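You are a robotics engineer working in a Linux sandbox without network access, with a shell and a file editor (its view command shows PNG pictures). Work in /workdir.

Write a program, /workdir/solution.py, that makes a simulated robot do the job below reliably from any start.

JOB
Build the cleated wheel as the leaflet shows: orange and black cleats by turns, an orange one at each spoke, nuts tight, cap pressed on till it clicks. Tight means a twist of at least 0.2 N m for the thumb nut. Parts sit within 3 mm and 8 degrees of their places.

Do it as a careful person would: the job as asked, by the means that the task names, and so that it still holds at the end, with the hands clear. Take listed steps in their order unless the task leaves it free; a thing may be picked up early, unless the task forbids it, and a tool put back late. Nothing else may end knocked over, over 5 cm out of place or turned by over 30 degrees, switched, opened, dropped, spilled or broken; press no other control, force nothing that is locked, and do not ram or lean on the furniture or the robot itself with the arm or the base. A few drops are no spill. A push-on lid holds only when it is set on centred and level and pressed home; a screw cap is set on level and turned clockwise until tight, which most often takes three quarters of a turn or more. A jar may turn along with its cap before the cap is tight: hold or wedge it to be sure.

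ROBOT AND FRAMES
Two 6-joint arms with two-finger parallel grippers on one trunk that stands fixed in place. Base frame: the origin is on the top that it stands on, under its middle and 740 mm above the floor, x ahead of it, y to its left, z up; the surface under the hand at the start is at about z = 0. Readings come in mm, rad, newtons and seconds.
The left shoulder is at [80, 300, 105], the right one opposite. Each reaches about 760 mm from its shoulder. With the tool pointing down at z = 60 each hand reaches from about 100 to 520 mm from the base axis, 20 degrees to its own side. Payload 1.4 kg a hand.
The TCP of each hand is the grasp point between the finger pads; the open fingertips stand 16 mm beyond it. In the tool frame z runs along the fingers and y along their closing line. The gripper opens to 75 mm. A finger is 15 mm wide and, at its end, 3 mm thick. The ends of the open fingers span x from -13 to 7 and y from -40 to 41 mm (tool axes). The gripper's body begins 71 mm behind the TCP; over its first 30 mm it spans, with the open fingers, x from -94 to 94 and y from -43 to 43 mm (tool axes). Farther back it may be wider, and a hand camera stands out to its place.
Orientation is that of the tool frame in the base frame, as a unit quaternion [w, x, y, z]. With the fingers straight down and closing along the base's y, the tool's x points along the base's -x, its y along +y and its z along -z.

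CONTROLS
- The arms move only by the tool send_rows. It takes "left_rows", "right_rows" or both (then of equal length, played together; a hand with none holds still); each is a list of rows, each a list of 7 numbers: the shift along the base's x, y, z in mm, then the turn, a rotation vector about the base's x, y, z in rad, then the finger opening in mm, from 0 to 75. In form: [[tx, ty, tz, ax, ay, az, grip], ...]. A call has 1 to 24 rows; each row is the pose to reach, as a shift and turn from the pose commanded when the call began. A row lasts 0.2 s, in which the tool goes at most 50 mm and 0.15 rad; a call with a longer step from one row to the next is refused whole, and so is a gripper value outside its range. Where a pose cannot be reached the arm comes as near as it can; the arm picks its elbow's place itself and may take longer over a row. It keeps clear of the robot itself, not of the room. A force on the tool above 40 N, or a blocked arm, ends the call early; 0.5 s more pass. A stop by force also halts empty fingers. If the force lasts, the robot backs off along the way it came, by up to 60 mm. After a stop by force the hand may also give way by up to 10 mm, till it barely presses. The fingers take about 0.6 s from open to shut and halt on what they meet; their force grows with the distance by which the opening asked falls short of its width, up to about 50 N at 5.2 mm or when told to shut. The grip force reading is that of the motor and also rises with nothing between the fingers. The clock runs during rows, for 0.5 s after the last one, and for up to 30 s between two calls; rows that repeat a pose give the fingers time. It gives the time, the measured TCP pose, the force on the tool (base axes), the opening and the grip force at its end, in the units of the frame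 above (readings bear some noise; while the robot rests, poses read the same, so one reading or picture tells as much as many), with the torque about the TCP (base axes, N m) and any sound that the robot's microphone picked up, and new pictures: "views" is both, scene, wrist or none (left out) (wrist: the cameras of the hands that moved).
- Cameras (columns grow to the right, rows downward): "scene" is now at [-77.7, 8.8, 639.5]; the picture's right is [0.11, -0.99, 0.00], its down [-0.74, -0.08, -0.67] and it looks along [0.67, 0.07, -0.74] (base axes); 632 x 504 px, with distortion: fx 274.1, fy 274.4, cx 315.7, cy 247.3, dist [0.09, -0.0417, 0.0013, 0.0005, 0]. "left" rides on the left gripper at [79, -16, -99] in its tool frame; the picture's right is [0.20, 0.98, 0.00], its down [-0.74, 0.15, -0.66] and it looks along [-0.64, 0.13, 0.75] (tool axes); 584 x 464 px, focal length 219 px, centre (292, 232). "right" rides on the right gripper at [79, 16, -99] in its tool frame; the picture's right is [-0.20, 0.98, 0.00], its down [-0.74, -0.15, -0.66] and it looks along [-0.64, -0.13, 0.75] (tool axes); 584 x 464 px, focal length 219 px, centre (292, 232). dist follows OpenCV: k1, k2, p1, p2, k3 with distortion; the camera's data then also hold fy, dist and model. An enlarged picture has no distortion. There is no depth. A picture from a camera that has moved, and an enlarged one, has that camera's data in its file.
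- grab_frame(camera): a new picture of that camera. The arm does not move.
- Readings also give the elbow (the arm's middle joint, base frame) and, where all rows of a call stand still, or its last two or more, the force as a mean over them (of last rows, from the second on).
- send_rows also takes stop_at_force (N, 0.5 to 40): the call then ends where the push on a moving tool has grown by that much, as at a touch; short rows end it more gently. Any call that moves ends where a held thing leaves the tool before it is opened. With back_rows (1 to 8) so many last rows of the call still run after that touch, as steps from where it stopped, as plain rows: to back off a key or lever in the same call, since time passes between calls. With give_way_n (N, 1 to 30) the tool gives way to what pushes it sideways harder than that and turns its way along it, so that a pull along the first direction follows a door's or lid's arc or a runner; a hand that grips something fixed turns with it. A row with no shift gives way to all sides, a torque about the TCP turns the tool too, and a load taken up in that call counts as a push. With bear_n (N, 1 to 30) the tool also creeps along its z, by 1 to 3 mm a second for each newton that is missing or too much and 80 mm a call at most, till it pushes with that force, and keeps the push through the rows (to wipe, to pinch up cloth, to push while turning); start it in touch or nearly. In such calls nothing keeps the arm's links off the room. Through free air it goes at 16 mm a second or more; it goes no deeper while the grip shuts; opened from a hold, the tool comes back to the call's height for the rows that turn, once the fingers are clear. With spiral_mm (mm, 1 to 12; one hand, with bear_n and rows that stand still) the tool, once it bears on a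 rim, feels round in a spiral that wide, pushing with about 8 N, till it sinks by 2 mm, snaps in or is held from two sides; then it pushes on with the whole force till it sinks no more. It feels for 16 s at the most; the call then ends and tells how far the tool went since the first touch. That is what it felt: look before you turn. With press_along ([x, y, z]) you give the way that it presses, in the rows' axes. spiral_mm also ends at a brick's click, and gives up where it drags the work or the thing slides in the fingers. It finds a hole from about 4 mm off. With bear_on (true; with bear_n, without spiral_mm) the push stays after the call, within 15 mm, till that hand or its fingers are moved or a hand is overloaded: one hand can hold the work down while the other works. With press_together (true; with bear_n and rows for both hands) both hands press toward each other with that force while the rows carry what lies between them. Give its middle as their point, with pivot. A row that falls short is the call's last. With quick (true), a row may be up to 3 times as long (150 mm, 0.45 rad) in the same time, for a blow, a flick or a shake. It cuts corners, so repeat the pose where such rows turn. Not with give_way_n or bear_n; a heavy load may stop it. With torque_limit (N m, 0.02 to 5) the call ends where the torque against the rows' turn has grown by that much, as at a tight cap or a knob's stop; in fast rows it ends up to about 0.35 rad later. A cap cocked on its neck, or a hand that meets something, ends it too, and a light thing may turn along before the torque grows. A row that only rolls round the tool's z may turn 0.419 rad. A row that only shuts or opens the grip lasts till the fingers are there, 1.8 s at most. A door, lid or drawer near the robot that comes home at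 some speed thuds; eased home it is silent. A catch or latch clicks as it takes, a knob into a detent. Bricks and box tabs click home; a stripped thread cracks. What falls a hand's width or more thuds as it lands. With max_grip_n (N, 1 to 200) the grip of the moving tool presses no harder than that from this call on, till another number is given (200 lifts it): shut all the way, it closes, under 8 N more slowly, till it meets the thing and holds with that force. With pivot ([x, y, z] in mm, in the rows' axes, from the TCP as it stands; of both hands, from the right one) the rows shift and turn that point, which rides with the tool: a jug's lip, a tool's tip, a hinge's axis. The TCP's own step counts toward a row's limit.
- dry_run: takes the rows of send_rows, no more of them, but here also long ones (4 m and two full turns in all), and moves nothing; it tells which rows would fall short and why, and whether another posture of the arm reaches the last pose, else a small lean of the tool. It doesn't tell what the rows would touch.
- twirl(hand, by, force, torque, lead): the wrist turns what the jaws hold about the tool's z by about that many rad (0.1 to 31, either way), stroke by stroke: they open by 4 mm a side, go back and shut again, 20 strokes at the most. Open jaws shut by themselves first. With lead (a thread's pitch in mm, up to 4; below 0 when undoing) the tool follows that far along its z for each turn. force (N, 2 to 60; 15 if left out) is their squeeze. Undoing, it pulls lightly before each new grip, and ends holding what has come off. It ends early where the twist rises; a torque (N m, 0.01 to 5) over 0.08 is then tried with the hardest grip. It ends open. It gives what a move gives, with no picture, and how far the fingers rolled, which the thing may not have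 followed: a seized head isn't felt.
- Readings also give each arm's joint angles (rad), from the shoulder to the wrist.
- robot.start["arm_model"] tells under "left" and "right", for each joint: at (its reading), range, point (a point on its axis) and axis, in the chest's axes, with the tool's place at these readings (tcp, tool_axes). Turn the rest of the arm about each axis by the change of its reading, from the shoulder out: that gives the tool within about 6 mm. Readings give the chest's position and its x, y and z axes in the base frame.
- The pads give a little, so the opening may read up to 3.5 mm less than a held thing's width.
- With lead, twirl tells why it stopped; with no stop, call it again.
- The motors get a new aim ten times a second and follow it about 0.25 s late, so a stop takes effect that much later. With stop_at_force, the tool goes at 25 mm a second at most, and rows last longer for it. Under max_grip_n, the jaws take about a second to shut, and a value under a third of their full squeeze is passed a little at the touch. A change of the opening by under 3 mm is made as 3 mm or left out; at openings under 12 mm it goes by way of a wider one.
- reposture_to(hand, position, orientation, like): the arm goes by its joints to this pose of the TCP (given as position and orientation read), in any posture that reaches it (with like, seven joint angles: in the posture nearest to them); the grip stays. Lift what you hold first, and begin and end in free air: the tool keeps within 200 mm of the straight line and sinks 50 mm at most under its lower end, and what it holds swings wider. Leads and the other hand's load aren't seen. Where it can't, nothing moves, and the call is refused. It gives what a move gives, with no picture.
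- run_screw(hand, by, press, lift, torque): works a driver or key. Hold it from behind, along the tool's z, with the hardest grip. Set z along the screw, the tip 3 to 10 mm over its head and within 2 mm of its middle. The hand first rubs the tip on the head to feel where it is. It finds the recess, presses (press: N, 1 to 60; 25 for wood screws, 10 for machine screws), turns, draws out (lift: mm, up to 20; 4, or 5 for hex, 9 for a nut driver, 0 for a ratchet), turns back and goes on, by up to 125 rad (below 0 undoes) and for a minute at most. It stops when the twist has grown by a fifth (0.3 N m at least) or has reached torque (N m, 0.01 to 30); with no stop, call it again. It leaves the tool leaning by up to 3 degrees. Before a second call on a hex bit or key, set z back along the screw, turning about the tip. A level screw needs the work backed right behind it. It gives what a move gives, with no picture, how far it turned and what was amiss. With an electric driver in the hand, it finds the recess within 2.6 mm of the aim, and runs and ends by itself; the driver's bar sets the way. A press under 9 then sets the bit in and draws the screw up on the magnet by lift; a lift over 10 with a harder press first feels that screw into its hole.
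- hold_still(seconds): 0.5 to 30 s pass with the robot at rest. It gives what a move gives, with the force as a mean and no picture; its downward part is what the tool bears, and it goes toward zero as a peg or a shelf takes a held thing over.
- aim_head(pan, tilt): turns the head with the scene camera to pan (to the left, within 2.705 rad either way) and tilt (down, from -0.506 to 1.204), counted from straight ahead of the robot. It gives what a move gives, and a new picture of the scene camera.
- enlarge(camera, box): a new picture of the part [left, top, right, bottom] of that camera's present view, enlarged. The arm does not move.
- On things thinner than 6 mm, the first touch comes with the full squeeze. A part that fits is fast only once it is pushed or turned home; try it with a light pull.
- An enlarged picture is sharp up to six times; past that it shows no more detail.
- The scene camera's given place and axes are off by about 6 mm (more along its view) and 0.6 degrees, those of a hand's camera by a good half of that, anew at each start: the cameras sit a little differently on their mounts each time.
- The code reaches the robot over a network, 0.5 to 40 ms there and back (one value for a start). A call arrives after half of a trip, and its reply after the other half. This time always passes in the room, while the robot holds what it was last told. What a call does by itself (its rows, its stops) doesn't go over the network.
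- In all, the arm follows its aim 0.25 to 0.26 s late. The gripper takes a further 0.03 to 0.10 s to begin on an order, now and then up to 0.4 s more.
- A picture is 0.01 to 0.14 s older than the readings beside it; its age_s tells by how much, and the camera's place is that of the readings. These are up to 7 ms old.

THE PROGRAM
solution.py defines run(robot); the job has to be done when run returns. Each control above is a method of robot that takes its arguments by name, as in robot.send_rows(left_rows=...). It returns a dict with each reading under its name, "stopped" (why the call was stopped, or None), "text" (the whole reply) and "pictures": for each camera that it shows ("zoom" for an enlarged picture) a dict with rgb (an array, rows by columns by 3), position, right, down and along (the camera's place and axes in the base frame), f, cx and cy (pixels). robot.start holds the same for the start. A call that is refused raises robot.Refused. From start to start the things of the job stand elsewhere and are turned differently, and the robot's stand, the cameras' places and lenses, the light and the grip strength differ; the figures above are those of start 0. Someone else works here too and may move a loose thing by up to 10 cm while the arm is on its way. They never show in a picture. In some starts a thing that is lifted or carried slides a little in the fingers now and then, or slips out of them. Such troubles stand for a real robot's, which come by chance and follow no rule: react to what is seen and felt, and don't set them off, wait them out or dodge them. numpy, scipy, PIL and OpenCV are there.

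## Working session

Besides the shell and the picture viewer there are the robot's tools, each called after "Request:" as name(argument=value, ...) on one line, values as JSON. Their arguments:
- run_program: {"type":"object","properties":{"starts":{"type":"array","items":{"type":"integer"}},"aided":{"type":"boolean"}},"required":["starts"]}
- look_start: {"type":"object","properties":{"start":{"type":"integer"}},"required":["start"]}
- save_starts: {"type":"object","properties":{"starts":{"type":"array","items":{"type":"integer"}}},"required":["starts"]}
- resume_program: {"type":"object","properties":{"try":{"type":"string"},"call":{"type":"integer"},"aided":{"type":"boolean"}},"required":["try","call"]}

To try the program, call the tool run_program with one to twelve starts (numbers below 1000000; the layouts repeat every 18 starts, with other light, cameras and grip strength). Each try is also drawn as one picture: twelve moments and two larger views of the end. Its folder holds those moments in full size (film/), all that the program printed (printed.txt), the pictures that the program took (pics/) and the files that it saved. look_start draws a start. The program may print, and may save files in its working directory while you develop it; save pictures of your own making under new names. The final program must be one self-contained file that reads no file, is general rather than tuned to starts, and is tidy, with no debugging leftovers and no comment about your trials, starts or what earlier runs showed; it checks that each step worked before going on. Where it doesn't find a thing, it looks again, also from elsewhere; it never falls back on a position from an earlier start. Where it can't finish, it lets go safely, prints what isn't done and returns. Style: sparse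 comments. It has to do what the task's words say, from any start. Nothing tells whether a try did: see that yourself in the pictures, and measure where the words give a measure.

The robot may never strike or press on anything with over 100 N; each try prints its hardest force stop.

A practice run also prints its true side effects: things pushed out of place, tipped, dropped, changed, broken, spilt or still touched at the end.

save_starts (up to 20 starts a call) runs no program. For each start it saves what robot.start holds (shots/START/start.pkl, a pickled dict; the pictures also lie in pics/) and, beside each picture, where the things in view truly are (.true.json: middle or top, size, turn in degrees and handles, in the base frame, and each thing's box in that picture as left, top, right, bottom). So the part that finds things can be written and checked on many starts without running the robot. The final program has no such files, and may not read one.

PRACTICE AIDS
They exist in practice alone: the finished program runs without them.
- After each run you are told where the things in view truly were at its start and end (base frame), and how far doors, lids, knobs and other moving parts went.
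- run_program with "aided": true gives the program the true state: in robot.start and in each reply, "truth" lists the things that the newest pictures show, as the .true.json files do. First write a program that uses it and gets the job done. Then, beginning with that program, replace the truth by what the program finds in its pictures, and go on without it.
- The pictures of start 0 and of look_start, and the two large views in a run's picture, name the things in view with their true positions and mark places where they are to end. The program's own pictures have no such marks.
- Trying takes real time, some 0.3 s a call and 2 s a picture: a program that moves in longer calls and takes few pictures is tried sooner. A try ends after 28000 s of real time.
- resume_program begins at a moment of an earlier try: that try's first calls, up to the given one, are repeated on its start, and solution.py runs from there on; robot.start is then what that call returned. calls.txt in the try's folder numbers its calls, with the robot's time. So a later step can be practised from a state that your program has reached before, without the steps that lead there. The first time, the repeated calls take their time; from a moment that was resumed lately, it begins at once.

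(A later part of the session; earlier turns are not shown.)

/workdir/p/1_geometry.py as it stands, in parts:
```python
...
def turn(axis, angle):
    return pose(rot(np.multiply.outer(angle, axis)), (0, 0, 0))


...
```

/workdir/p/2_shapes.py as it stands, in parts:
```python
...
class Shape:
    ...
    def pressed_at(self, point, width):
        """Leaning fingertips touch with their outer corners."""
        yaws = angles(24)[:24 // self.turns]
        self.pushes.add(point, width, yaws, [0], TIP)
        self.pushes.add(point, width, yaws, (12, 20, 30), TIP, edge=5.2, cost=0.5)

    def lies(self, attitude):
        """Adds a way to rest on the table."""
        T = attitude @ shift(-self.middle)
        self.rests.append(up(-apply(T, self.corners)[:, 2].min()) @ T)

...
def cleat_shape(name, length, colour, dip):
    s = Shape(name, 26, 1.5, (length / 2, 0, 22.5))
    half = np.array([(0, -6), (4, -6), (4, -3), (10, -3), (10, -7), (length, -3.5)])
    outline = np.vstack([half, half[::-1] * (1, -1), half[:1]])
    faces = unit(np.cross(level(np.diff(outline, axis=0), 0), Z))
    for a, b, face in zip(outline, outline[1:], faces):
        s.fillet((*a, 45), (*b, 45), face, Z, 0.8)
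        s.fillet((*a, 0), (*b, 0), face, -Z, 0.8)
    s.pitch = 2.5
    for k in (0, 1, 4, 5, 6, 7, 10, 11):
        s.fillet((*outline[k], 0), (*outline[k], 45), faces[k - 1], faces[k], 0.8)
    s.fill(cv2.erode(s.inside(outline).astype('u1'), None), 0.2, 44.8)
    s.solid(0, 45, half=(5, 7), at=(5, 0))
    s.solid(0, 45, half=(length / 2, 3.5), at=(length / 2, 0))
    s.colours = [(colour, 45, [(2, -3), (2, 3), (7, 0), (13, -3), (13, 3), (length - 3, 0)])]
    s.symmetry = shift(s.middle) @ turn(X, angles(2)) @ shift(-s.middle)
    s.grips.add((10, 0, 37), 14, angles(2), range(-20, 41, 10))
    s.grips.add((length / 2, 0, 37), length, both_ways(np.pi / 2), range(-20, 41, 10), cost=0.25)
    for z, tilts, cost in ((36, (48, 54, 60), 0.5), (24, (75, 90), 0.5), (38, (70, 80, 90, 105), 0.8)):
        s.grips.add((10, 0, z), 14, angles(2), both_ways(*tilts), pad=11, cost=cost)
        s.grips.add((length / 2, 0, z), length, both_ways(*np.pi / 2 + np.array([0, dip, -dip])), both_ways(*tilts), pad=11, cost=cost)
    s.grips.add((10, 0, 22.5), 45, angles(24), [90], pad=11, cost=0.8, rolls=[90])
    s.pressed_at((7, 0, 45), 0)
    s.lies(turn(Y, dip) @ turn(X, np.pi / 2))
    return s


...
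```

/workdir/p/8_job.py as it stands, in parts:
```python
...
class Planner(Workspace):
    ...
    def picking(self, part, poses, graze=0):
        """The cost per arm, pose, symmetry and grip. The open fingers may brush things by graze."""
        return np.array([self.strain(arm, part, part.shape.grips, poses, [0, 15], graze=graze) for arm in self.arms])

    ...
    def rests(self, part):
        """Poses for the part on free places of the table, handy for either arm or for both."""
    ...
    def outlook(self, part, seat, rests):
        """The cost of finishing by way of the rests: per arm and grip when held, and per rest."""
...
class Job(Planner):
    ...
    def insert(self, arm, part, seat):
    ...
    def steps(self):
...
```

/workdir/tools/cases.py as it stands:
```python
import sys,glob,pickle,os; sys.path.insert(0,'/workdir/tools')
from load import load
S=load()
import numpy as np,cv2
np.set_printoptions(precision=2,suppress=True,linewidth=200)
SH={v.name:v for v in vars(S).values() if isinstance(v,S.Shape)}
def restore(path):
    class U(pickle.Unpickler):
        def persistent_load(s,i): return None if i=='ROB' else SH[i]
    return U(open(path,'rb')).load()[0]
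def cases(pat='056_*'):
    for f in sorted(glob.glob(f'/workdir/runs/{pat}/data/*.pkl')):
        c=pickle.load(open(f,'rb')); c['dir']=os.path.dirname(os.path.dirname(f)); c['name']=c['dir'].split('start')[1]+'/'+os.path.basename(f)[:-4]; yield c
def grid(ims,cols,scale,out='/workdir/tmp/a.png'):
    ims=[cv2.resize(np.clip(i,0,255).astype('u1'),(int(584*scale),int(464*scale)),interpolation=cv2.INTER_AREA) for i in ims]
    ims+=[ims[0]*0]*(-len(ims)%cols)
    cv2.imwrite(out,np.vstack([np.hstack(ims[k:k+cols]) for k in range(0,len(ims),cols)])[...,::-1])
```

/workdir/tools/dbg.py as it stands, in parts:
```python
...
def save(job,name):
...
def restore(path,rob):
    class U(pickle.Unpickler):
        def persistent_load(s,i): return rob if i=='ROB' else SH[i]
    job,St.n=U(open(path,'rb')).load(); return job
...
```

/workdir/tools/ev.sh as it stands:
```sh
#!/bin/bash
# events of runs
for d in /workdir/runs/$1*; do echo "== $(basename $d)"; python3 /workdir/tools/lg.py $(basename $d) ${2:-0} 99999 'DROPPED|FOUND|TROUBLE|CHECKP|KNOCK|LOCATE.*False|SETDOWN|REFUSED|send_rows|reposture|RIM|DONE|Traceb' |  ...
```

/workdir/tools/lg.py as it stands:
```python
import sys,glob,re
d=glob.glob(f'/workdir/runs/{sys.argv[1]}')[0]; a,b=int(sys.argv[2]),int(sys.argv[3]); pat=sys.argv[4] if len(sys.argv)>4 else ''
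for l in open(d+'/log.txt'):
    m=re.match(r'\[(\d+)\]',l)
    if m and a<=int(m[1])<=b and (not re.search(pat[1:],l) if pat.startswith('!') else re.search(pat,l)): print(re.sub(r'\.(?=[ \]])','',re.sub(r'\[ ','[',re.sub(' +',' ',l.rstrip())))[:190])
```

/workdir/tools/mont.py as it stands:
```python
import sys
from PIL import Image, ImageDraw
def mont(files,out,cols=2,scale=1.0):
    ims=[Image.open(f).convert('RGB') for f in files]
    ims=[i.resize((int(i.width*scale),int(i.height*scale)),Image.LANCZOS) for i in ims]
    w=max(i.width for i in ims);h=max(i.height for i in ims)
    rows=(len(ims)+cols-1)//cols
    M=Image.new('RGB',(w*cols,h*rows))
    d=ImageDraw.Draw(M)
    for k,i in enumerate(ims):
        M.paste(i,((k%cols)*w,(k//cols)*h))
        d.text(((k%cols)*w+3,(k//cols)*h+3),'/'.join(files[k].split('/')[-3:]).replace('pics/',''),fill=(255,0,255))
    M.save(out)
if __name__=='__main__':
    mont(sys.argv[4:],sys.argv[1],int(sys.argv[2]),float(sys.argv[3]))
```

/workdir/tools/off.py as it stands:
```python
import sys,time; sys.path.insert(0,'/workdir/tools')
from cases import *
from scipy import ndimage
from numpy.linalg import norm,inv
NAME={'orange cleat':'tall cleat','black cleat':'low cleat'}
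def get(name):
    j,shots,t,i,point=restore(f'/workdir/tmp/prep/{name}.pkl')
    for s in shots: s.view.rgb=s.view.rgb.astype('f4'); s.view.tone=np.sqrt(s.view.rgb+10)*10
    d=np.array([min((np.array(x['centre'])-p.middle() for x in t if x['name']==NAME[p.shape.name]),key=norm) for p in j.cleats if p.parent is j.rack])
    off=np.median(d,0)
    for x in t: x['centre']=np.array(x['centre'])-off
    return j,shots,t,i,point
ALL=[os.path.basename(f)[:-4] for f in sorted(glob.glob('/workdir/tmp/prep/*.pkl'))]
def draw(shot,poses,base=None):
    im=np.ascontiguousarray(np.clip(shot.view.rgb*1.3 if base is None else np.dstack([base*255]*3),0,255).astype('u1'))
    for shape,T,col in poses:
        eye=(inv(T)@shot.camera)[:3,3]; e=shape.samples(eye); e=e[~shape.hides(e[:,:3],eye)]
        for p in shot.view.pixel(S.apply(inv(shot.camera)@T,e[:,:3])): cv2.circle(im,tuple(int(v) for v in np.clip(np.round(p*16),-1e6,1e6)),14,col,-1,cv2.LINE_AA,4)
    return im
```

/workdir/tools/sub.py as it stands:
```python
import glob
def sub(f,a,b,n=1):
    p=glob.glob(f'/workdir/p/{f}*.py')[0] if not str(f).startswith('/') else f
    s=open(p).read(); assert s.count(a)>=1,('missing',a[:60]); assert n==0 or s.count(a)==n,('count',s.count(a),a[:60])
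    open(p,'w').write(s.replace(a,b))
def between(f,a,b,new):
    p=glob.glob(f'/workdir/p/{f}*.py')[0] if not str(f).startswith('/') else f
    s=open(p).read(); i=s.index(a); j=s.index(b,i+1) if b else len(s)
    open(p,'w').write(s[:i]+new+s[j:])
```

View /workdir/tmp/a.png

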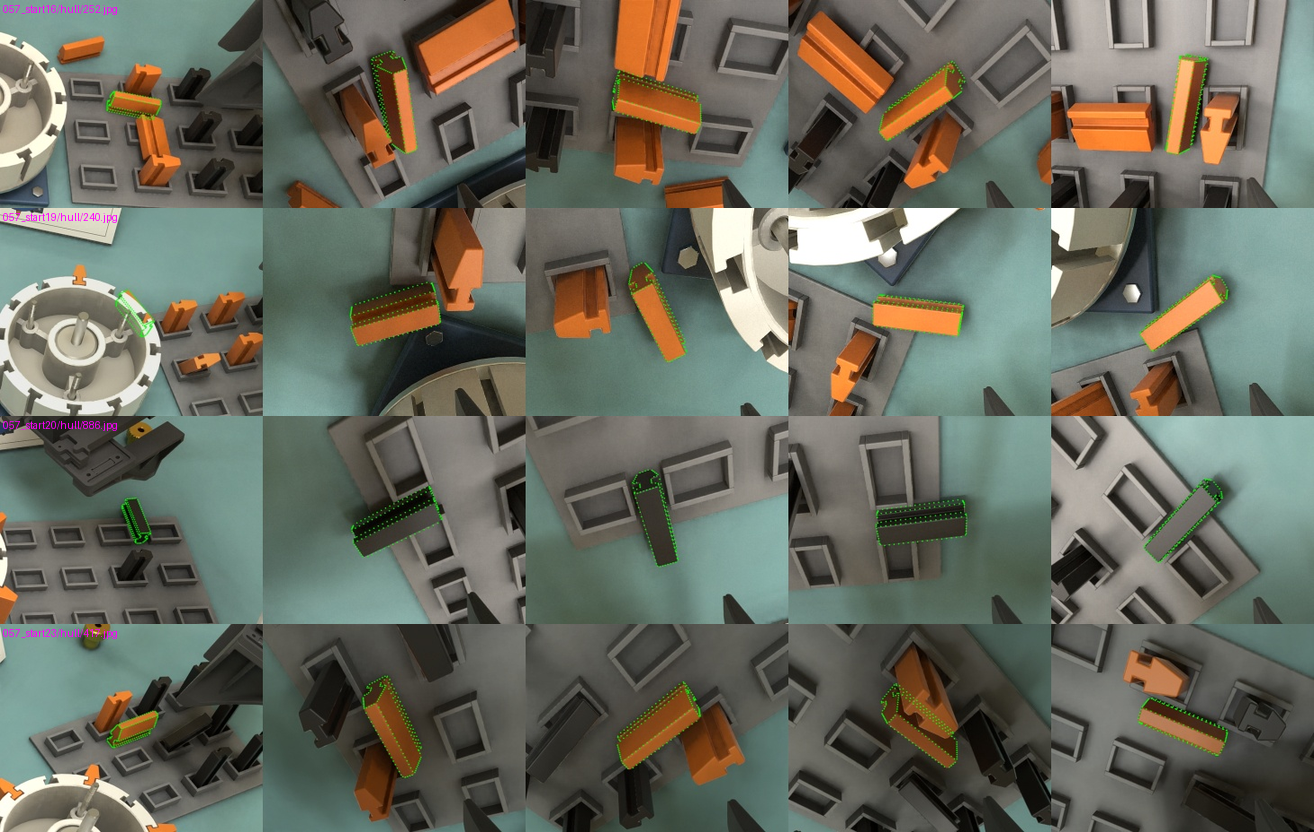

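```bash
cd /workdir && python3 - <<'E'
import sys; sys.path.insert(0,'/workdir/tools')
from off import *
for d,n in (('057_start16',518),('057_start19',276)):
    j=restore(f'runs/{d}/ck/{n}.pkl')
    p=[p for p in j.cleats if p.lost and not p.seat][0]
    print(p.at()[:3].round(2))
    seat=j.steps()[1][1][2]
    pk=j.picking(p,p.at(),5)[:,0]
    held,_=j.outlook(p,seat,j.rests(p))
    g=p.shape.grips
    for a,s,k in np.argwhere(np.isfinite(pk)): print(a,s,k,g.poses[k][:3,2].round(2),g.widths[k],pk[a,s,k].round(1),held[a,k].round(1))
E
tail -c 1500 runs/057_start19/calls.txt | cut -c1-200; python3 tools/lg.py 057_start19 270 280 '!match' | head -12
```

```text
[[  -0.02   -0.99   -0.17  320.5 ]
 [  -0.      0.17   -0.99 -211.85]
 [   1.     -0.02   -0.01    3.69]]
1 0 78 [-0.97  0.   -0.26] 14.0 17.4 inf
1 0 79 [-1.  0. -0.] 14.0 15.7 inf
1 0 81 [-1.  0.  0.] 14.0 15.8 inf
1 0 113 [-0.98  0.   -0.17] 14.0 17.0 inf
1 0 114 [-1.  0. -0.] 14.0 15.9 inf
1 0 118 [-1.  0.  0.] 14.0 15.9 inf
1 1 79 [-1.  0. -0.] 14.0 15.7 inf
1 1 81 [-1.  0.  0.] 14.0 15.7 inf
1 1 114 [-1.  0. -0.] 14.0 11.8 inf
1 1 115 [-0.97  0.    0.26] 14.0 10.1 inf
1 1 118 [-1.  0.  0.] 14.0 12.4 inf
1 1 119 [-0.97  0.    0.26] 14.0 10.0 inf
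1 1 181 [-0.71  0.71  0.  ] 45.0 11.7 inf
1 1 182 [-0.87  0.5   0.  ] 45.0 12.2 inf
1 1 183 [-0.97  0.26  0.  ] 45.0 13.7 inf
1 1 184 [-1.  0.  0.] 45.0 12.4 inf
1 1 185 [-0.97 -0.26  0.  ] 45.0 12.5 inf
1 1 186 [-0.87 -0.5   0.  ] 45.0 11.1 inf
[[   0.01   -0.58    0.82  345.25]
 [  -0.01    0.82    0.58 -155.89]
 [  -1.     -0.01    0.01   24.52]]
1 0 76 [ 0.97  0.   -0.26] 14.0 1.6 inf
1 0 77 [1. 0. 0.] 14.0 1.7 inf
1 0 109 [ 0.98  0.   -0.17] 14.0 1.1 inf
1 0 110 [1. 0. 0.] 14.0 0.9 inf
1 0 111 [0.97 0.   0.26] 14.0 8.5 inf
1 1 83 [ 1. -0. -0.] 14.0 8.3 inf
1 1 123 [ 0.97 -0.    0.26] 14.0 12.5 inf
1 1 194 [ 0.87 -0.5   0.  ] 45.0 15.9 inf
d_rows
205 224.1 s enlarge
206 224.7 s dry_run
207 227.6 s send_rows
208 227.7 s enlarge
209 228.2 s dry_run
210 230.8 s send_rows
211 230.8 s enlarge
212 241.8 s grab_frame
213 241.9 s enlarge
214 242.5 s dry_run
215 247.1 s send_rows
216 250.1 s send_rows
217 250.1 s enlarge
218 250.7 s dry_run
219 254.2 s send_rows
220 254.3 s enlarge
221 254.9 s dry_run
222 258.4 s send_rows
223 258.5 s enlarge
224 259.0 s dry_run
225 261.6 s send_rows
226 261.6 s enlarge
227 267.2 s enlarge
228 267.8 s dry_run
229 272.3 s send_rows
230 276.2 s send_rows
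231 276.3 s enlarge
232 276.8 s dry_run
233 280.9 s send_rows
234 280.9 s enlarge
235 281.4 s dry_run
236 284.5 s send_rows
237 284.5 s enlarge
238 285.1 s dry_run
239 287.4 s send_rows
240 287.5 s enlarge
241 296.9 s dry_run
242 297.0 s dry_run
243 297.0 s dry_run
244 297.4 s dry_run
245 301.9 s send_rows
246 305.9 s send_rows
247 305.9 s enlarge
248 307.4 s send_rows
249 307.4 s enlarge
250 309.0 s send_rows
251 309.0 s enlarge
252 310.5 s send_rows
253 312.2 s send_rows
254 312.3 s enlarge
255 312.9 s dry_run
256 316.2 s send_rows
257 316.3 s enlarge
258 316.5 s enlarge
259 316.7 s enlarge
260 318.2 s send_rows
261 318.2 s enlarge
262 318.4 s enlarge
263 319.7 s send_rows
264 319.8 s enlarge
265 320.0 s enlarge
266 320.2 s enlarge
267 322.3 s send_rows
268 323.8 s send_rows
269 323.9 s enlarge
270 324.1 s enlarge
271 324.3 s enlarge
272 325.8 s send_rows
273 327.6 s send_rows
274 327.6 s enlarge
275 327.8 s enlarge
276 328.0 s enlarge
[271] miss [-0.44 -0.17 18.86 0.53 0.3 0.71]
[272] grip right (np.float64(23.5),) 23.5 0.1
[273] move right 5 [237 -141 147] err [0.4 -0.4 0.4] [-5 2 -3 3 -5 -3] F [-0.5 -0.7 -1.1]
[276] SEATED [-0.43 -0.01 0.54 0.46 1.49 -2.33]
[276] CHECKPOINT 276 cpu 74
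[276] TROUBLE no way to get at the orange cleat
[276] TROUBLE no way to get at the orange cleat
[276] TROUBLE no way to get at the orange cleat
[276] TROUBLE no way to get at the orange cleat
[276] TROUBLE no way to get at the orange cleat
[276] TROUBLE no way to get at the orange cleat
[276] TROUBLE no way to get at the orange cleat
```

```bash
cd /workdir && python3 - <<'E'
import sys; sys.path.insert(0,'/workdir/tools')
from sub import *
sub(2,'''    s.pressed_at((7, 0, 45), 0)
    s.lies(turn(Y, dip) @ turn(X, np.pi / 2))
''','''    for z, (yaw, tilt) in itertools.product((22.5, 30, 38), ((0, 90), (np.pi, -90))):
        s.grips.add((4.5, 0, z), 12, [yaw], [tilt], pad=11, cost=1.2)
        s.grips.add((10, 0, z), 14, [yaw], [-tilt], pad=13, cost=1.5)
    s.pressed_at((7, 0, 45), 0)
    for attitude in (turn(Y, dip) @ turn(X, np.pi / 2), turn(Y, np.pi / 2), turn(Y, -np.pi / 2)):
        s.lies(attitude)
''')
E
python3 - <<'E'
import sys; sys.path.insert(0,'/workdir/tools')
from off import *
print(S.ORANGE.grips.poses[-4:,:3,2].round(2),S.ORANGE.grips.widths[-4:])
for d,n in (('057_start16',518),('057_start19',276)):
    j=restore(f'runs/{d}/ck/{n}.pkl')
    p=[p for p in j.cleats if p.lost and not p.seat][0]
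    seat=j.steps()[1][1][2]
    pk=j.picking(p,p.at(),5)[:,0]; t0=time.time(); R=j.rests(p)
    held,resting=j.outlook(p,seat,R); print(time.time()-t0,resting.reshape(-1,4).min(0))
    g=p.shape.grips; tot=pk+held[:,None]
    for a,s,k in sorted(np.argwhere(np.isfinite(tot)),key=lambda i:tot[tuple(i)])[:3]: print(a,s,k,g.poses[k][:3,2].round(2),g.widths[k],pk[a,s,k].round(1),held[a,k].round(1))
E
```

```text
[[ 1.  0.  0.]
 [-1.  0. -0.]
 [ 1. -0. -0.]
 [-1.  0.  0.]] [12. 14. 12. 14.]
2.980638027191162 [3.08 7.55 9.72 6.81]
1 1 119 [-0.97  0.    0.26] 14.0 10.0 8.3
1 1 115 [-0.97  0.    0.26] 14.0 10.1 8.4
1 1 114 [-1.  0. -0.] 14.0 11.8 8.1
2.9172399044036865 [3.26 7.79 9.9  6.84]
1 0 110 [1. 0. 0.] 14.0 0.9 11.1
1 0 109 [ 0.98  0.   -0.17] 14.0 1.1 11.2
1 0 204 [1. 0. 0.] 12.0 0.8 11.5
```

Request:
run_program(starts=[16,19,20,23], aided=true)

```text
start 16: the program ran to its end; ended at 2743 s after 2147 calls; force stops 0; side effects: none; picture: runs/058_start16/film.png
truly, at the start (base frame, mm): wheel drum middle [274.0, 223.0, 23.0], turned -103.0 degrees; tall cleat middle [236.0, -192.0, 27.0], turned -90.0 degrees; low cleat middle [236.0, -292.0, 27.0], turned -90.0 degrees; tall cleat middle [236.0, -242.0, 27.0], turned -90.0 degrees; low cleat middle [236.0, -342.0, 27.0], turned -90.0 degrees; tall cleat middle [286.0, -192.0, 27.0], turned -90.0 degrees; low cleat middle [286.0, -292.0, 27.0], turned -90.0 degrees; tall cleat middle [286.0, -242.0, 27.0], turned -90.0 degrees; low cleat middle [286.0, -342.0, 27.0], turned -90.0 degrees; tall cleat middle [336.0, -192.0, 27.0], turned -90.0 degrees; low cleat middle [336.0, -292.0, 27.0], turned -90.0 degrees; tall cleat middle [336.0, -242.0, 27.0], turned -90.0 degrees;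 low cleat middle [336.0, -342.0, 27.0], turned -90.0 degrees; clamp plate middle [254.0, 463.0, 8.0], turned -80.0 degrees; flanged bearing middle [309.0, 340.0, 11.0], turned -96.0 degrees; thumb nut middle [282.0, -443.0, 13.0], turned -106.0 degrees
truly, at the end (base frame, mm): wheel drum middle [274.0, -75.0, 58.0], turned -90.0 degrees; tall cleat middle [235.0, -143.0, 58.0], turned -120.0 degrees; low cleat middle [209.0, -113.0, 58.0], turned -150.0 degrees; tall cleat middle [196.0, -75.0, 58.0], turned 180.0 degrees; low cleat middle [339.0, -113.0, 58.0], turned -34.0 degrees; tall cleat middle [314.0, -8.0, 58.0], turned 60.0 degrees; low cleat middle [209.0, -38.0, 58.0], turned 150.0 degrees; tall cleat middle [314.0, -143.0, 58.0], turned -60.0 degrees; low cleat middle [275.0, 0.0, 58.0], turned 90.0 degrees; tall cleat middle [353.0, -76.0, 58.0], turned -1.0 degrees; low cleat middle [275.0, -151.0, 58.0], turned -90.0 degrees; tall cleat middle [236.0, -7.0, 58.0], turned 120.0 degrees; low cleat middle [340.0, -38.0, 58.0], turned 30.0 degrees; clamp plate middle [275.0, -74.0, 89.0], turned 150.0 degrees; flanged bearing middle [226.0, 260.0, 11.0], turned -124.0 degrees; thumb nut middle [299.0, -117.0, 98.0], turned 142.0 degrees
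skipped bearing
skipped cap

start 19: the program ran to its end; ended at 502 s after 474 calls; force stops 0; side effects: none; picture: runs/058_start19/film.png
truly, at the start (base frame, mm): wheel drum middle [271.0, 209.0, 23.0], turned -109.0 degrees; tall cleat middle [258.0, -215.0, 27.0], turned -72.0 degrees; low cleat middle [290.0, -310.0, 27.0], turned -72.0 degrees; tall cleat middle [274.0, -263.0, 27.0], turned -72.0 degrees; low cleat middle [305.0, -358.0, 27.0], turned -72.0 degrees; tall cleat middle [306.0, -200.0, 27.0], turned -72.0 degrees; low cleat middle [337.0, -295.0, 27.0], turned -72.0 degrees; tall cleat middle [321.0, -247.0, 27.0], turned -72.0 degrees; low cleat middle [353.0, -342.0, 27.0], turned -72.0 degrees; tall cleat middle [353.0, -184.0, 27.0], turned -72.0 degrees; low cleat middle [385.0, -279.0, 27.0], turned -72.0 degrees; tall cleat middle [369.0, -232.0, 27.0], turned -72.0 degrees; low cleat middle [400.0, -327.0, 27.0], turned -72.0 degrees; clamp plate middle [242.0, 463.0, 8.0], turned -130.0 degrees; flanged bearing middle [413.0, 319.0, 11.0], turned -72.0 degrees; thumb nut middle [319.0, -419.0, 13.0], turned -87.0 degrees
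truly, at the end (base frame, mm): wheel drum middle [275.0, -75.0, 58.0], turned -90.0 degrees; tall cleat middle [353.0, -76.0, 58.0], turned 0.0 degrees; low cleat middle [290.0, -310.0, 27.0], turned -72.0 degrees; tall cleat middle [321.0, -152.0, 11.0], turned -88.0 degrees; low cleat middle [305.0, -358.0, 27.0], turned -72.0 degrees; tall cleat middle [236.0, -8.0, 58.0], turned 117.0 degrees; low cleat middle [337.0, -295.0, 27.0], turned -72.0 degrees; tall cleat middle [236.0, -143.0, 58.0], turned -117.0 degrees; low cleat middle [353.0, -342.0, 27.0], turned -72.0 degrees; tall cleat middle [314.0, -144.0, 58.0], turned -61.0 degrees; low cleat middle [385.0, -279.0, 27.0], turned -72.0 degrees; tall cleat middle [196.0, -76.0, 58.0], turned -180.0 degrees; low cleat middle [400.0, -327.0, 27.0], turned -72.0 degrees; clamp plate middle [242.0, 463.0, 8.0], turned -130.0 degrees; flanged bearing middle [413.0, 319.0, 11.0], turned -72.0 degrees; thumb nut middle [138.0, -397.0, 13.0], turned -55.0 degrees
^^^^^^^^^^^^^^^^^^^^^^^^^^^^^^^^^^^^^^^^^^^^^^^^^^^^^^^^^^^^^^^^^^^^^^^^^^^^^^^^^^^^^^^^^^
  File "/workdir/p/8_job.py", line 98, in admitted
    raise Trouble(f'no way to get at the {part.shape.name}')
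sol.Trouble: no way to get at the orange cleat

start 20: the program ran to its end; ended at 2310 s after 1943 calls; force stops 0; side effects: none; picture: runs/058_start20/film.png
truly, at the start (base frame, mm): wheel drum middle [235.0, 202.0, 23.0], turned -102.0 degrees; tall cleat middle [243.0, -193.0, 27.0], turned -85.0 degrees; low cleat middle [251.0, -292.0, 27.0], turned -85.0 degrees; tall cleat middle [247.0, -243.0, 27.0], turned -85.0 degrees; low cleat middle [255.0, -342.0, 27.0], turned -85.0 degrees; tall cleat middle [293.0, -189.0, 27.0], turned -85.0 degrees; low cleat middle [301.0, -288.0, 27.0], turned -85.0 degrees; tall cleat middle [297.0, -239.0, 27.0], turned -85.0 degrees; low cleat middle [305.0, -338.0, 27.0], turned -85.0 degrees; tall cleat middle [343.0, -185.0, 27.0], turned -85.0 degrees; low cleat middle [351.0, -284.0, 27.0], turned -85.0 degrees; tall cleat middle [347.0, -235.0, 27.0], turned -85.0 degrees; low cleat middle [355.0, -334.0, 27.0], turned -85.0 degrees; clamp plate middle [286.0, 397.0, 8.0], turned -84.0 degrees; flanged bearing middle [488.0, 246.0, 11.0], turned -71.0 degrees; thumb nut middle [162.0, -315.0, 13.0], turned -87.0 degrees
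truly, at the end (base frame, mm): wheel drum middle [275.0, -75.0, 58.0], turned -90.0 degrees; tall cleat middle [314.0, -143.0, 58.0], turned -60.0 degrees; low cleat middle [210.0, -37.0, 58.0], turned 148.0 degrees; tall cleat middle [314.0, -7.0, 58.0], turned 60.0 degrees; low cleat middle [340.0, -37.0, 58.0], turned 31.0 degrees; tall cleat middle [197.0, -75.0, 58.0], turned 178.0 degrees; low cleat middle [210.0, -112.0, 58.0], turned -151.0 degrees; tall cleat middle [236.0, -143.0, 58.0], turned -121.0 degrees; low cleat middle [275.0, 0.0, 58.0], turned 90.0 degrees; tall cleat middle [353.0, -75.0, 58.0], turned -1.0 degrees; low cleat middle [274.0, -150.0, 58.0], turned -91.0 degrees; tall cleat middle [236.0, -7.0, 58.0], turned 120.0 degrees; low cleat middle [340.0, -113.0, 58.0], turned -31.0 degrees; clamp plate middle [275.0, -76.0, 89.0], turned 150.0 degrees; flanged bearing middle [275.0, -75.0, 96.0], turned -132.0 degrees; thumb nut middle [299.0, -117.0, 98.0], turned -113.0 degrees

start 23: the program ran to its end; ended at 2097 s after 1736 calls; force stops 0; side effects: none; picture: runs/058_start23/film.png
truly, at the start (base frame, mm): wheel drum middle [120.0, -107.0, 23.0], turned -15.0 degrees; tall cleat middle [413.0, -284.0, 27.0], turned -62.0 degrees; low cleat middle [460.0, -372.0, 27.0], turned -62.0 degrees; tall cleat middle [436.0, -328.0, 27.0], turned -62.0 degrees; low cleat middle [484.0, -416.0, 27.0], turned -62.0 degrees; tall cleat middle [457.0, -260.0, 27.0], turned -62.0 degrees; low cleat middle [504.0, -348.0, 27.0], turned -62.0 degrees; tall cleat middle [480.0, -304.0, 27.0], turned -62.0 degrees; low cleat middle [528.0, -392.0, 27.0], turned -62.0 degrees; tall cleat middle [501.0, -237.0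, 27.0], turned -62.0 degrees; low cleat middle [548.0, -325.0, 27.0], turned -62.0 degrees; tall cleat middle [524.0, -281.0, 27.0], turned -62.0 degrees; low cleat middle [572.0, -369.0, 27.0], turned -62.0 degrees; clamp plate middle [-72.0, 185.0, 8.0], turned -53.0 degrees; flanged bearing middle [45.0, 103.0, 11.0], turned -65.0 degrees; thumb nut middle [546.0, -497.0, 13.0], turned -46.0 degrees
truly, at the end (base frame, mm): wheel drum middle [318.0, -212.0, 58.0], turned -45.0 degrees; tall cleat middle [298.0, -136.0, 58.0], turned 105.0 degrees; low cleat middle [265.0, -158.0, 58.0], turned 135.0 degrees; tall cleat middle [339.0, -287.0, 58.0], turned -75.0 degrees; low cleat middle [371.0, -264.0, 58.0], turned -45.0 degrees; tall cleat middle [374.0, -156.0, 58.0], turned 45.0 degrees; low cleat middle [391.0, -192.0, 58.0], turned 15.0 degrees; tall cleat middle [394.0, -232.0, 58.0], turned -15.0 degrees; low cleat middle [338.0, -139.0, 58.0], turned 72.0 degrees; tall cleat middle [263.0, -267.0, 58.0], turned -135.0 degrees; low cleat middle [245.0, -231.0, 58.0], turned -165.0 degrees; tall cleat middle [243.0, -191.0, 58.0], turned 167.0 degrees; low cleat middle [299.0, -284.0, 58.0], turned -104.0 degrees; clamp plate middle [318.0, -212.0, 89.0], turned 75.0 degrees; flanged bearing middle [318.0, -212.0, 96.0], turned 70.0 degrees; thumb nut middle [284.0, -246.0, 98.0], turned 4.0 degrees
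```

```bash
cd /workdir; sed -i "s/s\/ cleat\/\/;/s\/ cleat\/\/; s\/.*heard: .*\/\/; s\/False.*\/F\/;/" tools/ev.sh; tools/ev.sh 058 0 2200
```

```text
== 058_start16
. 110;. 148;[165] DROPPED orange [297 -194 112];[202] FOUND [314 -159.7 25.5] err [-0 0.3 0.5];. 254;. 296;[312] DROPPED orange [302 -200 126];[348] FOUND [402.3 -239.5 5.9] err [0.3 0.5 -0.1];[367] SETDOWN;. 427;. 467;. 518;[534] DROPPED black [354 -316 122];[555] KNOCKED black [340 -300 26];[570] FOUND [341.2 -285.1 22 ] err [1.2 0.9 -0 ];. 644;[661] SETDOWN;[663] DROPPED black [226 104 128];[700] FOUND [255.1 73.2 7.2] err [1.1 0.2 0.2];[721] SETDOWN;[765] RIM;. 786;. 830;[847] DROPPED black [308 -285 134];[884] FOUND [252.6 -434 7.7] err [0.6 1 0.7];[897] SETDOWN;. 941;. 983;. 1023;. 1082;[1090] TROUBLE the thumb nut is not where it was;[1125] FOUND [341.4 -417 11.7] err [59.4 26 -1.3];[1141] DROPPED thumb nut [345 -89 148];[1179] FOUND [369.5 -138.2 12.8] err [30.5 -25.2 -45.2];[1200] SETDOWN;[1230] TROUBLE missed the thumb nut;[1269] FOUND [447.3 48.7 11.1] err [107.3 86.7 -46.9];[1287] DROPPED thumb nut [314 -316 106];[1323] FOUND [314.3 -334.9 16.2] err [0.3 0.1 -0.8];. 1416;. 1513;. 1631;[1649] DROPPED bearing [340 239 110];[1687] LOCATE bearing [224 260 10] F;[1705] LOCATE bearing [285 -42 35] F;[1738] FOUND [226.8 259.8 13.4] err [0.8 -0.2 2.4];[1750] TROUBLE the bearing is not where it was;[1789] LOCATE bearing [224 260 10] F;[1808] LOCATE bearing [285 -42 35] F;[1840] FOUND [226.1 260.1 18 ] err [0.1 0.1 7 ];[1852] TROUBLE the bearing is not where it was;[1852] TROUBLE SKIPPED bearing;. 1852;[1873] DROPPED cap [275 -68 155];[1898] LOCATE cap [275 -69 20] F;[1923] LOCATE cap [291 -273 20] F;[1937] LOCATE cap [276 -75 20] F;[2011] LOCATE cap [568 232 10] F;[2012] LOCATE cap [720 112 10] F;[2019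] TROUBLE cannot find the cap;[2041] LOCATE cap [275 -69 20] F;[2066] LOCATE cap [291 -273 20] F;[2080] LOCATE cap [276 -75 20] F;[2143] TROUBLE cannot find the cap;[2143] TROUBLE SKIPPED cap;. 2143;[2147] DONE;

== 058_start19
. 106;[154] RIM;. 166;[182] DROPPED orange [361 -163 123];[203] KNOCKED orange [306 -199 26];[218] FOUND [299.4 -202.5 27.8] err [0.4 0.5 -0.2];. 295;[311] DROPPED orange [308 -223 102];[348] FOUND [313.1 -247.3 27.9] err [0.1 0.7 -0.1];. 383;. 436;. 472;x14 [472] TROUBLE no way to get at the orange;[474] Traceback (most recent call last):;

== 058_start20
. 94;. 139;[155] DROPPED orange [270 -214 108];[176] KNOCKED orange [243 -192 26];[191] FOUND [256.6 -201.5 24.8] err [0.6 0.5 -0.2];. 264;[270] TROUBLE the orange is not where it was;[308] FOUND [246.5 -206.8 19 ] err [0.5 1.2 0 ];[324] SETDOWN;[374] RIM;. 395;[414] DROPPED orange [215 -198 103];[454] FOUND [197 -254.8 12.2] err [0 1.2 0.2];x2 [469] SETDOWN;[538] RIM;. 550;[567] DROPPED orange [231 -182 122];[605] FOUND [213.6 -181.5 9.4] err [-0.4 1.5 -0.6];[621] SETDOWN;. 679;. 715;. 772;. 817;x2 [850] RIM;. 878;[895] DROPPED black [234 -252 185];[916] LOCATE black [292 400 10] F;[932] LOCATE black [244 440 10] F;[966] FOUND [266.3 -275.9 20.3] err [-0.7 2.1 0.3];[975] (row 3: the arm would meet the robot's body; short by 4.0 mm and 0.0 rad)"] None;[976] TROUBLE the right arm stopped: out of reach;[991] SETDOWN;[1031] RIM;. 1046;[1062] DROPPED black [296 -214 119];[1083] LOCATE black [292 400 10] F;[1099] LOCATE black [248 424 10] F;[1132] FOUND [318.9 -275.4 19.8] err [-1.1 1.6 -0.2];[1146] SETDOWN;. 1190;. 1226;. 1301;[1318] DROPPED thumb nut [307 -39 136];[1362] FOUND [344.1 -75.3 96.3] err [-8.9 -0.3 38.3];. 1472;[1495] (row 3: the arm would meet the robot's body; short by 8.0 mm and 0.0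 rad)"] None;[1496] TROUBLE the right arm stopped: out of reach;[1538] DROPPED thumb nut [230 -259 156];[1574] FOUND [248.4 -266.4 18 ] err [-0.6 1.6 -0 ];. 1684;. 1778;. 1896;. 1939;[1943] DONE;

== 058_start23
. 92;. 129;. 165;. 204;. 238;[255] DROPPED orange [463 -237 112];[291] FOUND [483.9 -280.6 16.7] err [-2.1 0.4 -0.3];[311] TROUBLE missed the orange;[333] KNOCKED orange [522 -281 26];[349] FOUND [499.6 -302.1 13.8] err [-1.4 -0.1 -0.2];[396] DROPPED orange [492 -290 117];[435] FOUND [613.6 -196 6.5] err [-1.4 1 0.5];. 484;[498] SETDOWN;. 549;. 601;. 639;. 688;. 726;. 764;[781] DROPPED black [520 -364 86];[807] LOCATE black [348 148 10] F;[825] LOCATE black [740 -568 10] F;[854] FOUND [481 -376.2 20.7] err [1 0.8 -0.3];[868] SETDOWN;. 911;[926] SETDOWN;[945] TROUBLE the clamp plate is not where it was;[954] FOUND [211.9 -87.4 3.9] err [-4.1 0.6 -4.1];. 993;[1001] TROUBLE the thumb nut is not where it was;[1039] FOUND [544.9 -494.7 12.3] err [-1.1 2.3 -0.7];. 1137;[1144] TROUBLE the thumb nut is not where it was;[1182] FOUND [630.5 -443.8 12.1] err [-1.5 3.2 -0.9];. 1281;[1288] TROUBLE the thumb nut is not where it was;[1323] FOUND [651.4 -274.5 12.8] err [257.4 -42.5 -45.2];. 1431;[1451] DROPPED bearing [127 -0 214];[1476] LOCATE bearing [287 -208 62] F;[1509] FOUND [101.4 186.7 10.3] err [-4.6 0.7 -0.7];[1525] SETDOWN;[1541] TROUBLE the bearing is not where it was;[1577] FOUND [318.9 -459.7 16.7] err [-2.1 1.3 0.7];. 1690;. 1732;[1736] DONE;
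```

```bash
cd /workdir && python3 tools/lg.py 058_start23 0 100 'find thumb|match.*thumb' | cut -c1-120 | head -9; for r in "995 1001" "1140 1144" "1284 1288" "940 945" "1536 1541"; do python3 tools/lg.py 058_start23 $r 'match|PLAN' | cut -c1-120; done; python3 tools/lg.py 058_start16 1650 1852 'HULL'; python3 tools/lg.py 058_start23 1450 1600 'HULL'; python3 tools/mont.py tmp/a.png 1 0.9 runs/058_start16/hull/1687.jpg runs/058_start16/hull/1737.jpg runs/058_start23/hull/1576.jpg runs/058_start19/hull/$(python3 tools/lg.py 058_start19 220 260 HULL | tail -1 | sed -E 's/\[([0-9]+).*/\1/').jpg
```

```text
[1] match#3 scene thumb nut sup 0.55 col 0.97 n 130 chi 0.5 [-14.2 11.6 14.2 4.8 -2.2 -0.5]
[1] match#4 scene thumb nut sup 0.55 col 0.97 n 130 chi 0.5 [-14.1 11.5 14.1 4.7 -2.4 -0.6]
[1] find thumb nut scene True [554.4 -491.7 0 -0 0 ]
[2] match#5 scene thumb nut sup 0.57 col 0.97 n 130 chi 0.6 [-10.8 6.1 13.9 3.2 1.8 -0 ]
[2] match#6 scene thumb nut sup 0.57 col 0.97 n 130 chi 0.6 [-11 6.2 14.1 3 2 0.1]
[2] find thumb nut scene True [642.8 -440.5 0 0 0 ]
[3] match#7 scene thumb nut sup 0.56 col 0.99 n 130 chi 0.3 [-11 4.6 12.8 1.3 0.1 0.2]
[3] match#8 scene thumb nut sup 0.56 col 0.99 n 130 chi 0.3 [-10.8 4.5 12.7 1.5 0 0.2]
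[3] find thumb nut scene True [663.8 -269 0 0 0 ]
[996] PLAN thumb nut 1.65 right 2 20.0 [0 0 50]
[999] match#681 right thumb nut sup 0.43 col 0.96 n 120 chi 1.7 [-3.6 1.2 4.5 -2.5 -3.2 0.1]
[999] match#682 right thumb nut loose sup 0.35 col 0.94 n 120 chi 0.2 [0.1 -0.3 0.6 0.8 2 -0.3]
[1001] match#683 right thumb nut sup 0.35 col 0.96 n 124 chi 0.5 [-0.2 0.4 0.9 0.4 2 -0 ]
[1001] match#684 right thumb nut loose sup 0.35 col 0.96 n 124 chi 0.2 [-0.2 0.4 0.9 0.3 2 0.9]
[1140] PLAN thumb nut 2.92 right 4 35.0 [0 0 50]
[1144] match#733 right thumb nut sup 0.35 col 0.99 n 126 chi 0.2 [-0.2 0.1 0.3 1.8 1.8 -0 ]
[1144] match#734 right thumb nut loose sup 0.40 col 1.00 n 126 chi 2.9 [-2.8 1 2 -2.3 -10.1 -0.3]
[1284] PLAN thumb nut 2.91 right 4 35.0 [0 0 50]
[1288] match#777 right thumb nut sup 0.34 col 0.97 n 127 chi 0.4 [-0.6 -0.3 -0 0.9 2.4 0.1]
[1288] match#778 right thumb nut loose sup 0.35 col 0.97 n 127 chi 0.2 [-0.7 -0.3 0 1.1 2.3 -2.1]
[940] PLAN clamp plate 1.24 right 37 10.0 [0 0 50]
[943] match#644 right clamp plate sup 0.62 col 1.00 n 434 chi 9.0 [15.4 0.2 -0.5 4.7 3.9 -0.9]
[943] match#645 right clamp plate loose sup 0.62 col 1.00 n 434 chi 2.7 [15.4 0.2 -0.5 4.8 4 -0.9]
[945] match#646 right clamp plate sup 0.03 col 1.00 n 401 chi 0.3 [0.1 0.1 0.3 1 -3 0.5]
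[945] match#647 right clamp plate loose sup 0.04 col 1.00 n 401 chi 0.3 [3.5 3.1 0 0.8 -0.3 5.2]
[1537] PLAN bearing 4.27 right 7 48.0 [0 0 50]
[1541] match#840 right bearing sup 0.23 col 0.63 n 209 chi 5.2 [4.7 2.6 -5.1 242.8 33.1 2.5]
[1541] match#841 right bearing loose sup 0.24 col 0.61 n 209 chi 3.5 [4.4 2.9 -4.9 254 35.5 3.3]
[1671] HULL bearing 5 [224 260 10] 54 merit 0.66 sup 0.70 [226 260 12]
[1687] HULL bearing 10 [226 260 12] 44 merit 0.38 sup 0.40 [226 260 19]
[1705] HULL bearing 5 [285 -42 35] 54 merit 0.05 sup 0.10 [258 -36 54]
[1723] HULL bearing 5 [339 239 20] 115 merit 0.37 sup 0.54 [228 259 14]
[1737] HULL bearing 10 [228 259 14] 44 merit 0.41 sup 0.48 [227 260 13]
[1774] HULL bearing 5 [224 260 10] 54 merit 0.38 sup 0.39 [226 261 19]
[1789] HULL bearing 10 [226 261 19] 44 merit 0.40 sup 0.42 [226 261 19]
[1808] HULL bearing 5 [285 -42 35] 54 merit 0.06 sup 0.19 [327 -9 18]
[1825] HULL bearing 5 [230 265 20] 115 merit 0.44 sup 0.45 [227 258 15]
[1839] HULL bearing 10 [227 258 15] 44 merit 0.41 sup 0.42 [226 260 18]
[1476] HULL bearing 5 [287 -208 62] 54 merit 0.06 sup 0.11 [273 -201 63]
[1493] HULL bearing 5 [104 184 10] 54 merit 0.60 sup 0.63 [101 187 11]
[1508] HULL bearing 10 [101 187 11] 44 merit 0.64 sup 0.68 [101 187 10]
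[1562] HULL bearing 5 [324 -464 10] 54 merit 0.41 sup 0.54 [319 -460 17]
[1576] HULL bearing 10 [319 -460 17] 44 merit 0.42 sup 0.56 [319 -460 17]
```

View /workdir/tmp/a.png

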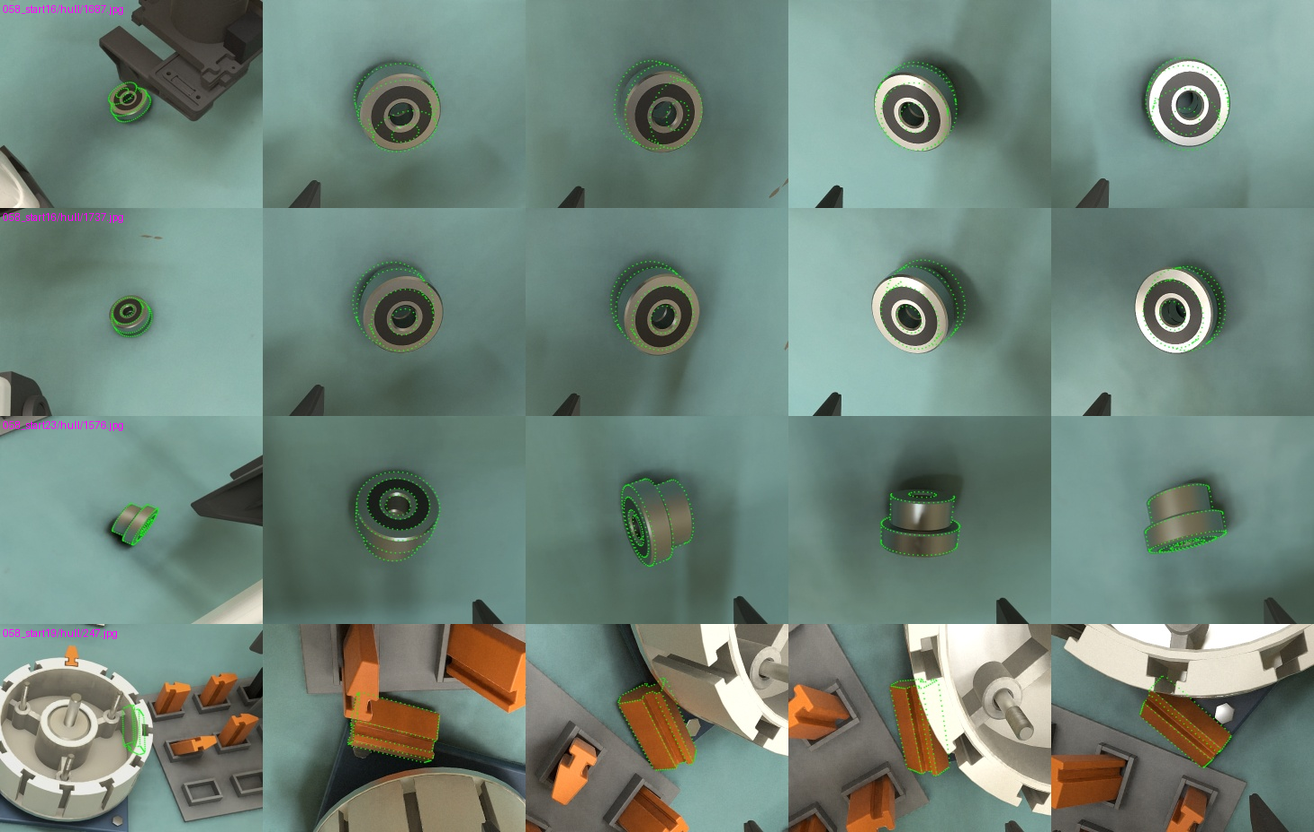

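```bash
cd /workdir/runs/058_start23/ov && python3 -c "
from PIL import Image
m=Image.new('RGB',(1500,500))
for k,(f,b) in enumerate((('683',(192,132,392,332)),('777',(192,132,392,332)),('646',(60,0,524,464)))): m.paste(Image.open(f+'.jpg').crop(b).resize((500,500),Image.LANCZOS),(500*k,0))
m.save('/workdir/tmp/a.png')"; cd /workdir; python3 tools/lg.py 058_start23 930 954 '!loose' | cut -c1-130
```

```text
[930] match#640 left clamp plate sup 0.71 col 1.00 n 342 chi 0.1 [-0 -0 0 0.7 0.7 -0.9]
[931] move left 5 [148 -84 30] err [-0 0.3 0.5] [2 -4 3 -3 5 -5] F [-0.1 -0.7 -1.8]
[932] match#642 left clamp plate sup 0.72 col 1.00 n 341 chi 0.2 [-0.1 0 -0 -0.3 0.2 -1 ]
[933] move left 2 [148 -84 17] err [-0.1 -0.1 2.6] [-0 -2 -7 10 -1 -0] F [-0.7 0.3 -1.2]
[934] grip left (np.float64(48.1),) 48.1 0.2
[935] move left 6 [148 -84 70] err [0.4 0.9 -1.7] [-0 7 -4 6 4 -4] F [0.1 -0.5 -0.5]
[937] move left 2 [262 359 296] err [-1.7 2.7 0.8] [-9 -4 0 0 5 -7] F [0.3 -0.6 -0.3]
[940] PLAN clamp plate 1.24 right 37 10.0 [0 0 50]
[942] move right 1 [147 -86 72] err [1.7 -1.3 -0.9] [-7 2 2 -1 0 -7] F [0.3 0 -0.2]
[943] match#644 right clamp plate sup 0.62 col 1.00 n 434 chi 9.0 [15.4 0.2 -0.5 4.7 3.9 -0.9]
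[944] move right 4 [159 -86 42] err [-1 0 -0.3] [1 -1 2 -1 -4 3] F [-0.6 0.6 0.8]
[945] match#646 right clamp plate sup 0.03 col 1.00 n 401 chi 0.3 [0.1 0.1 0.3 1 -3 0.5]
[945] TROUBLE the clamp plate is not where it was
[946] grip right (np.float64(61.9),) 62.1 0.1
[947] move right 5 [158 -86 90] err [-0.1 -0.1 0.6] [-2 1 -4 5 -3 -2] F [-0.5 0.4 -1.3]
[949] move right 1 [275 -298 297] err [-0.5 -1.8 4.2] [-2 -3 -14 3 6 -7] F [0 0.5 0.8]
[951] move left 1 [266 295 296] err [2.2 -2.4 -3.8] [2 12 5 -1 -10 5] F [0 -0.1 0.3]
[953] match#648 scene clamp plate sup 0.75 col 1.00 n 496 chi 0.7 [0.3 0.5 -1 0.3 0.8 -15.6]
[953] match#649 scene clamp plate sup 0.75 col 1.00 n 496 chi 0.7 [0.3 0.5 -1 0.3 0.8 -15.6]
[953] find clamp plate scene True [211.9 -87.4 -0.1 -0.9 0 ]
[954] FOUND [211.9 -87.4 3.9] err [-4.1 0.6 -4.1]
```

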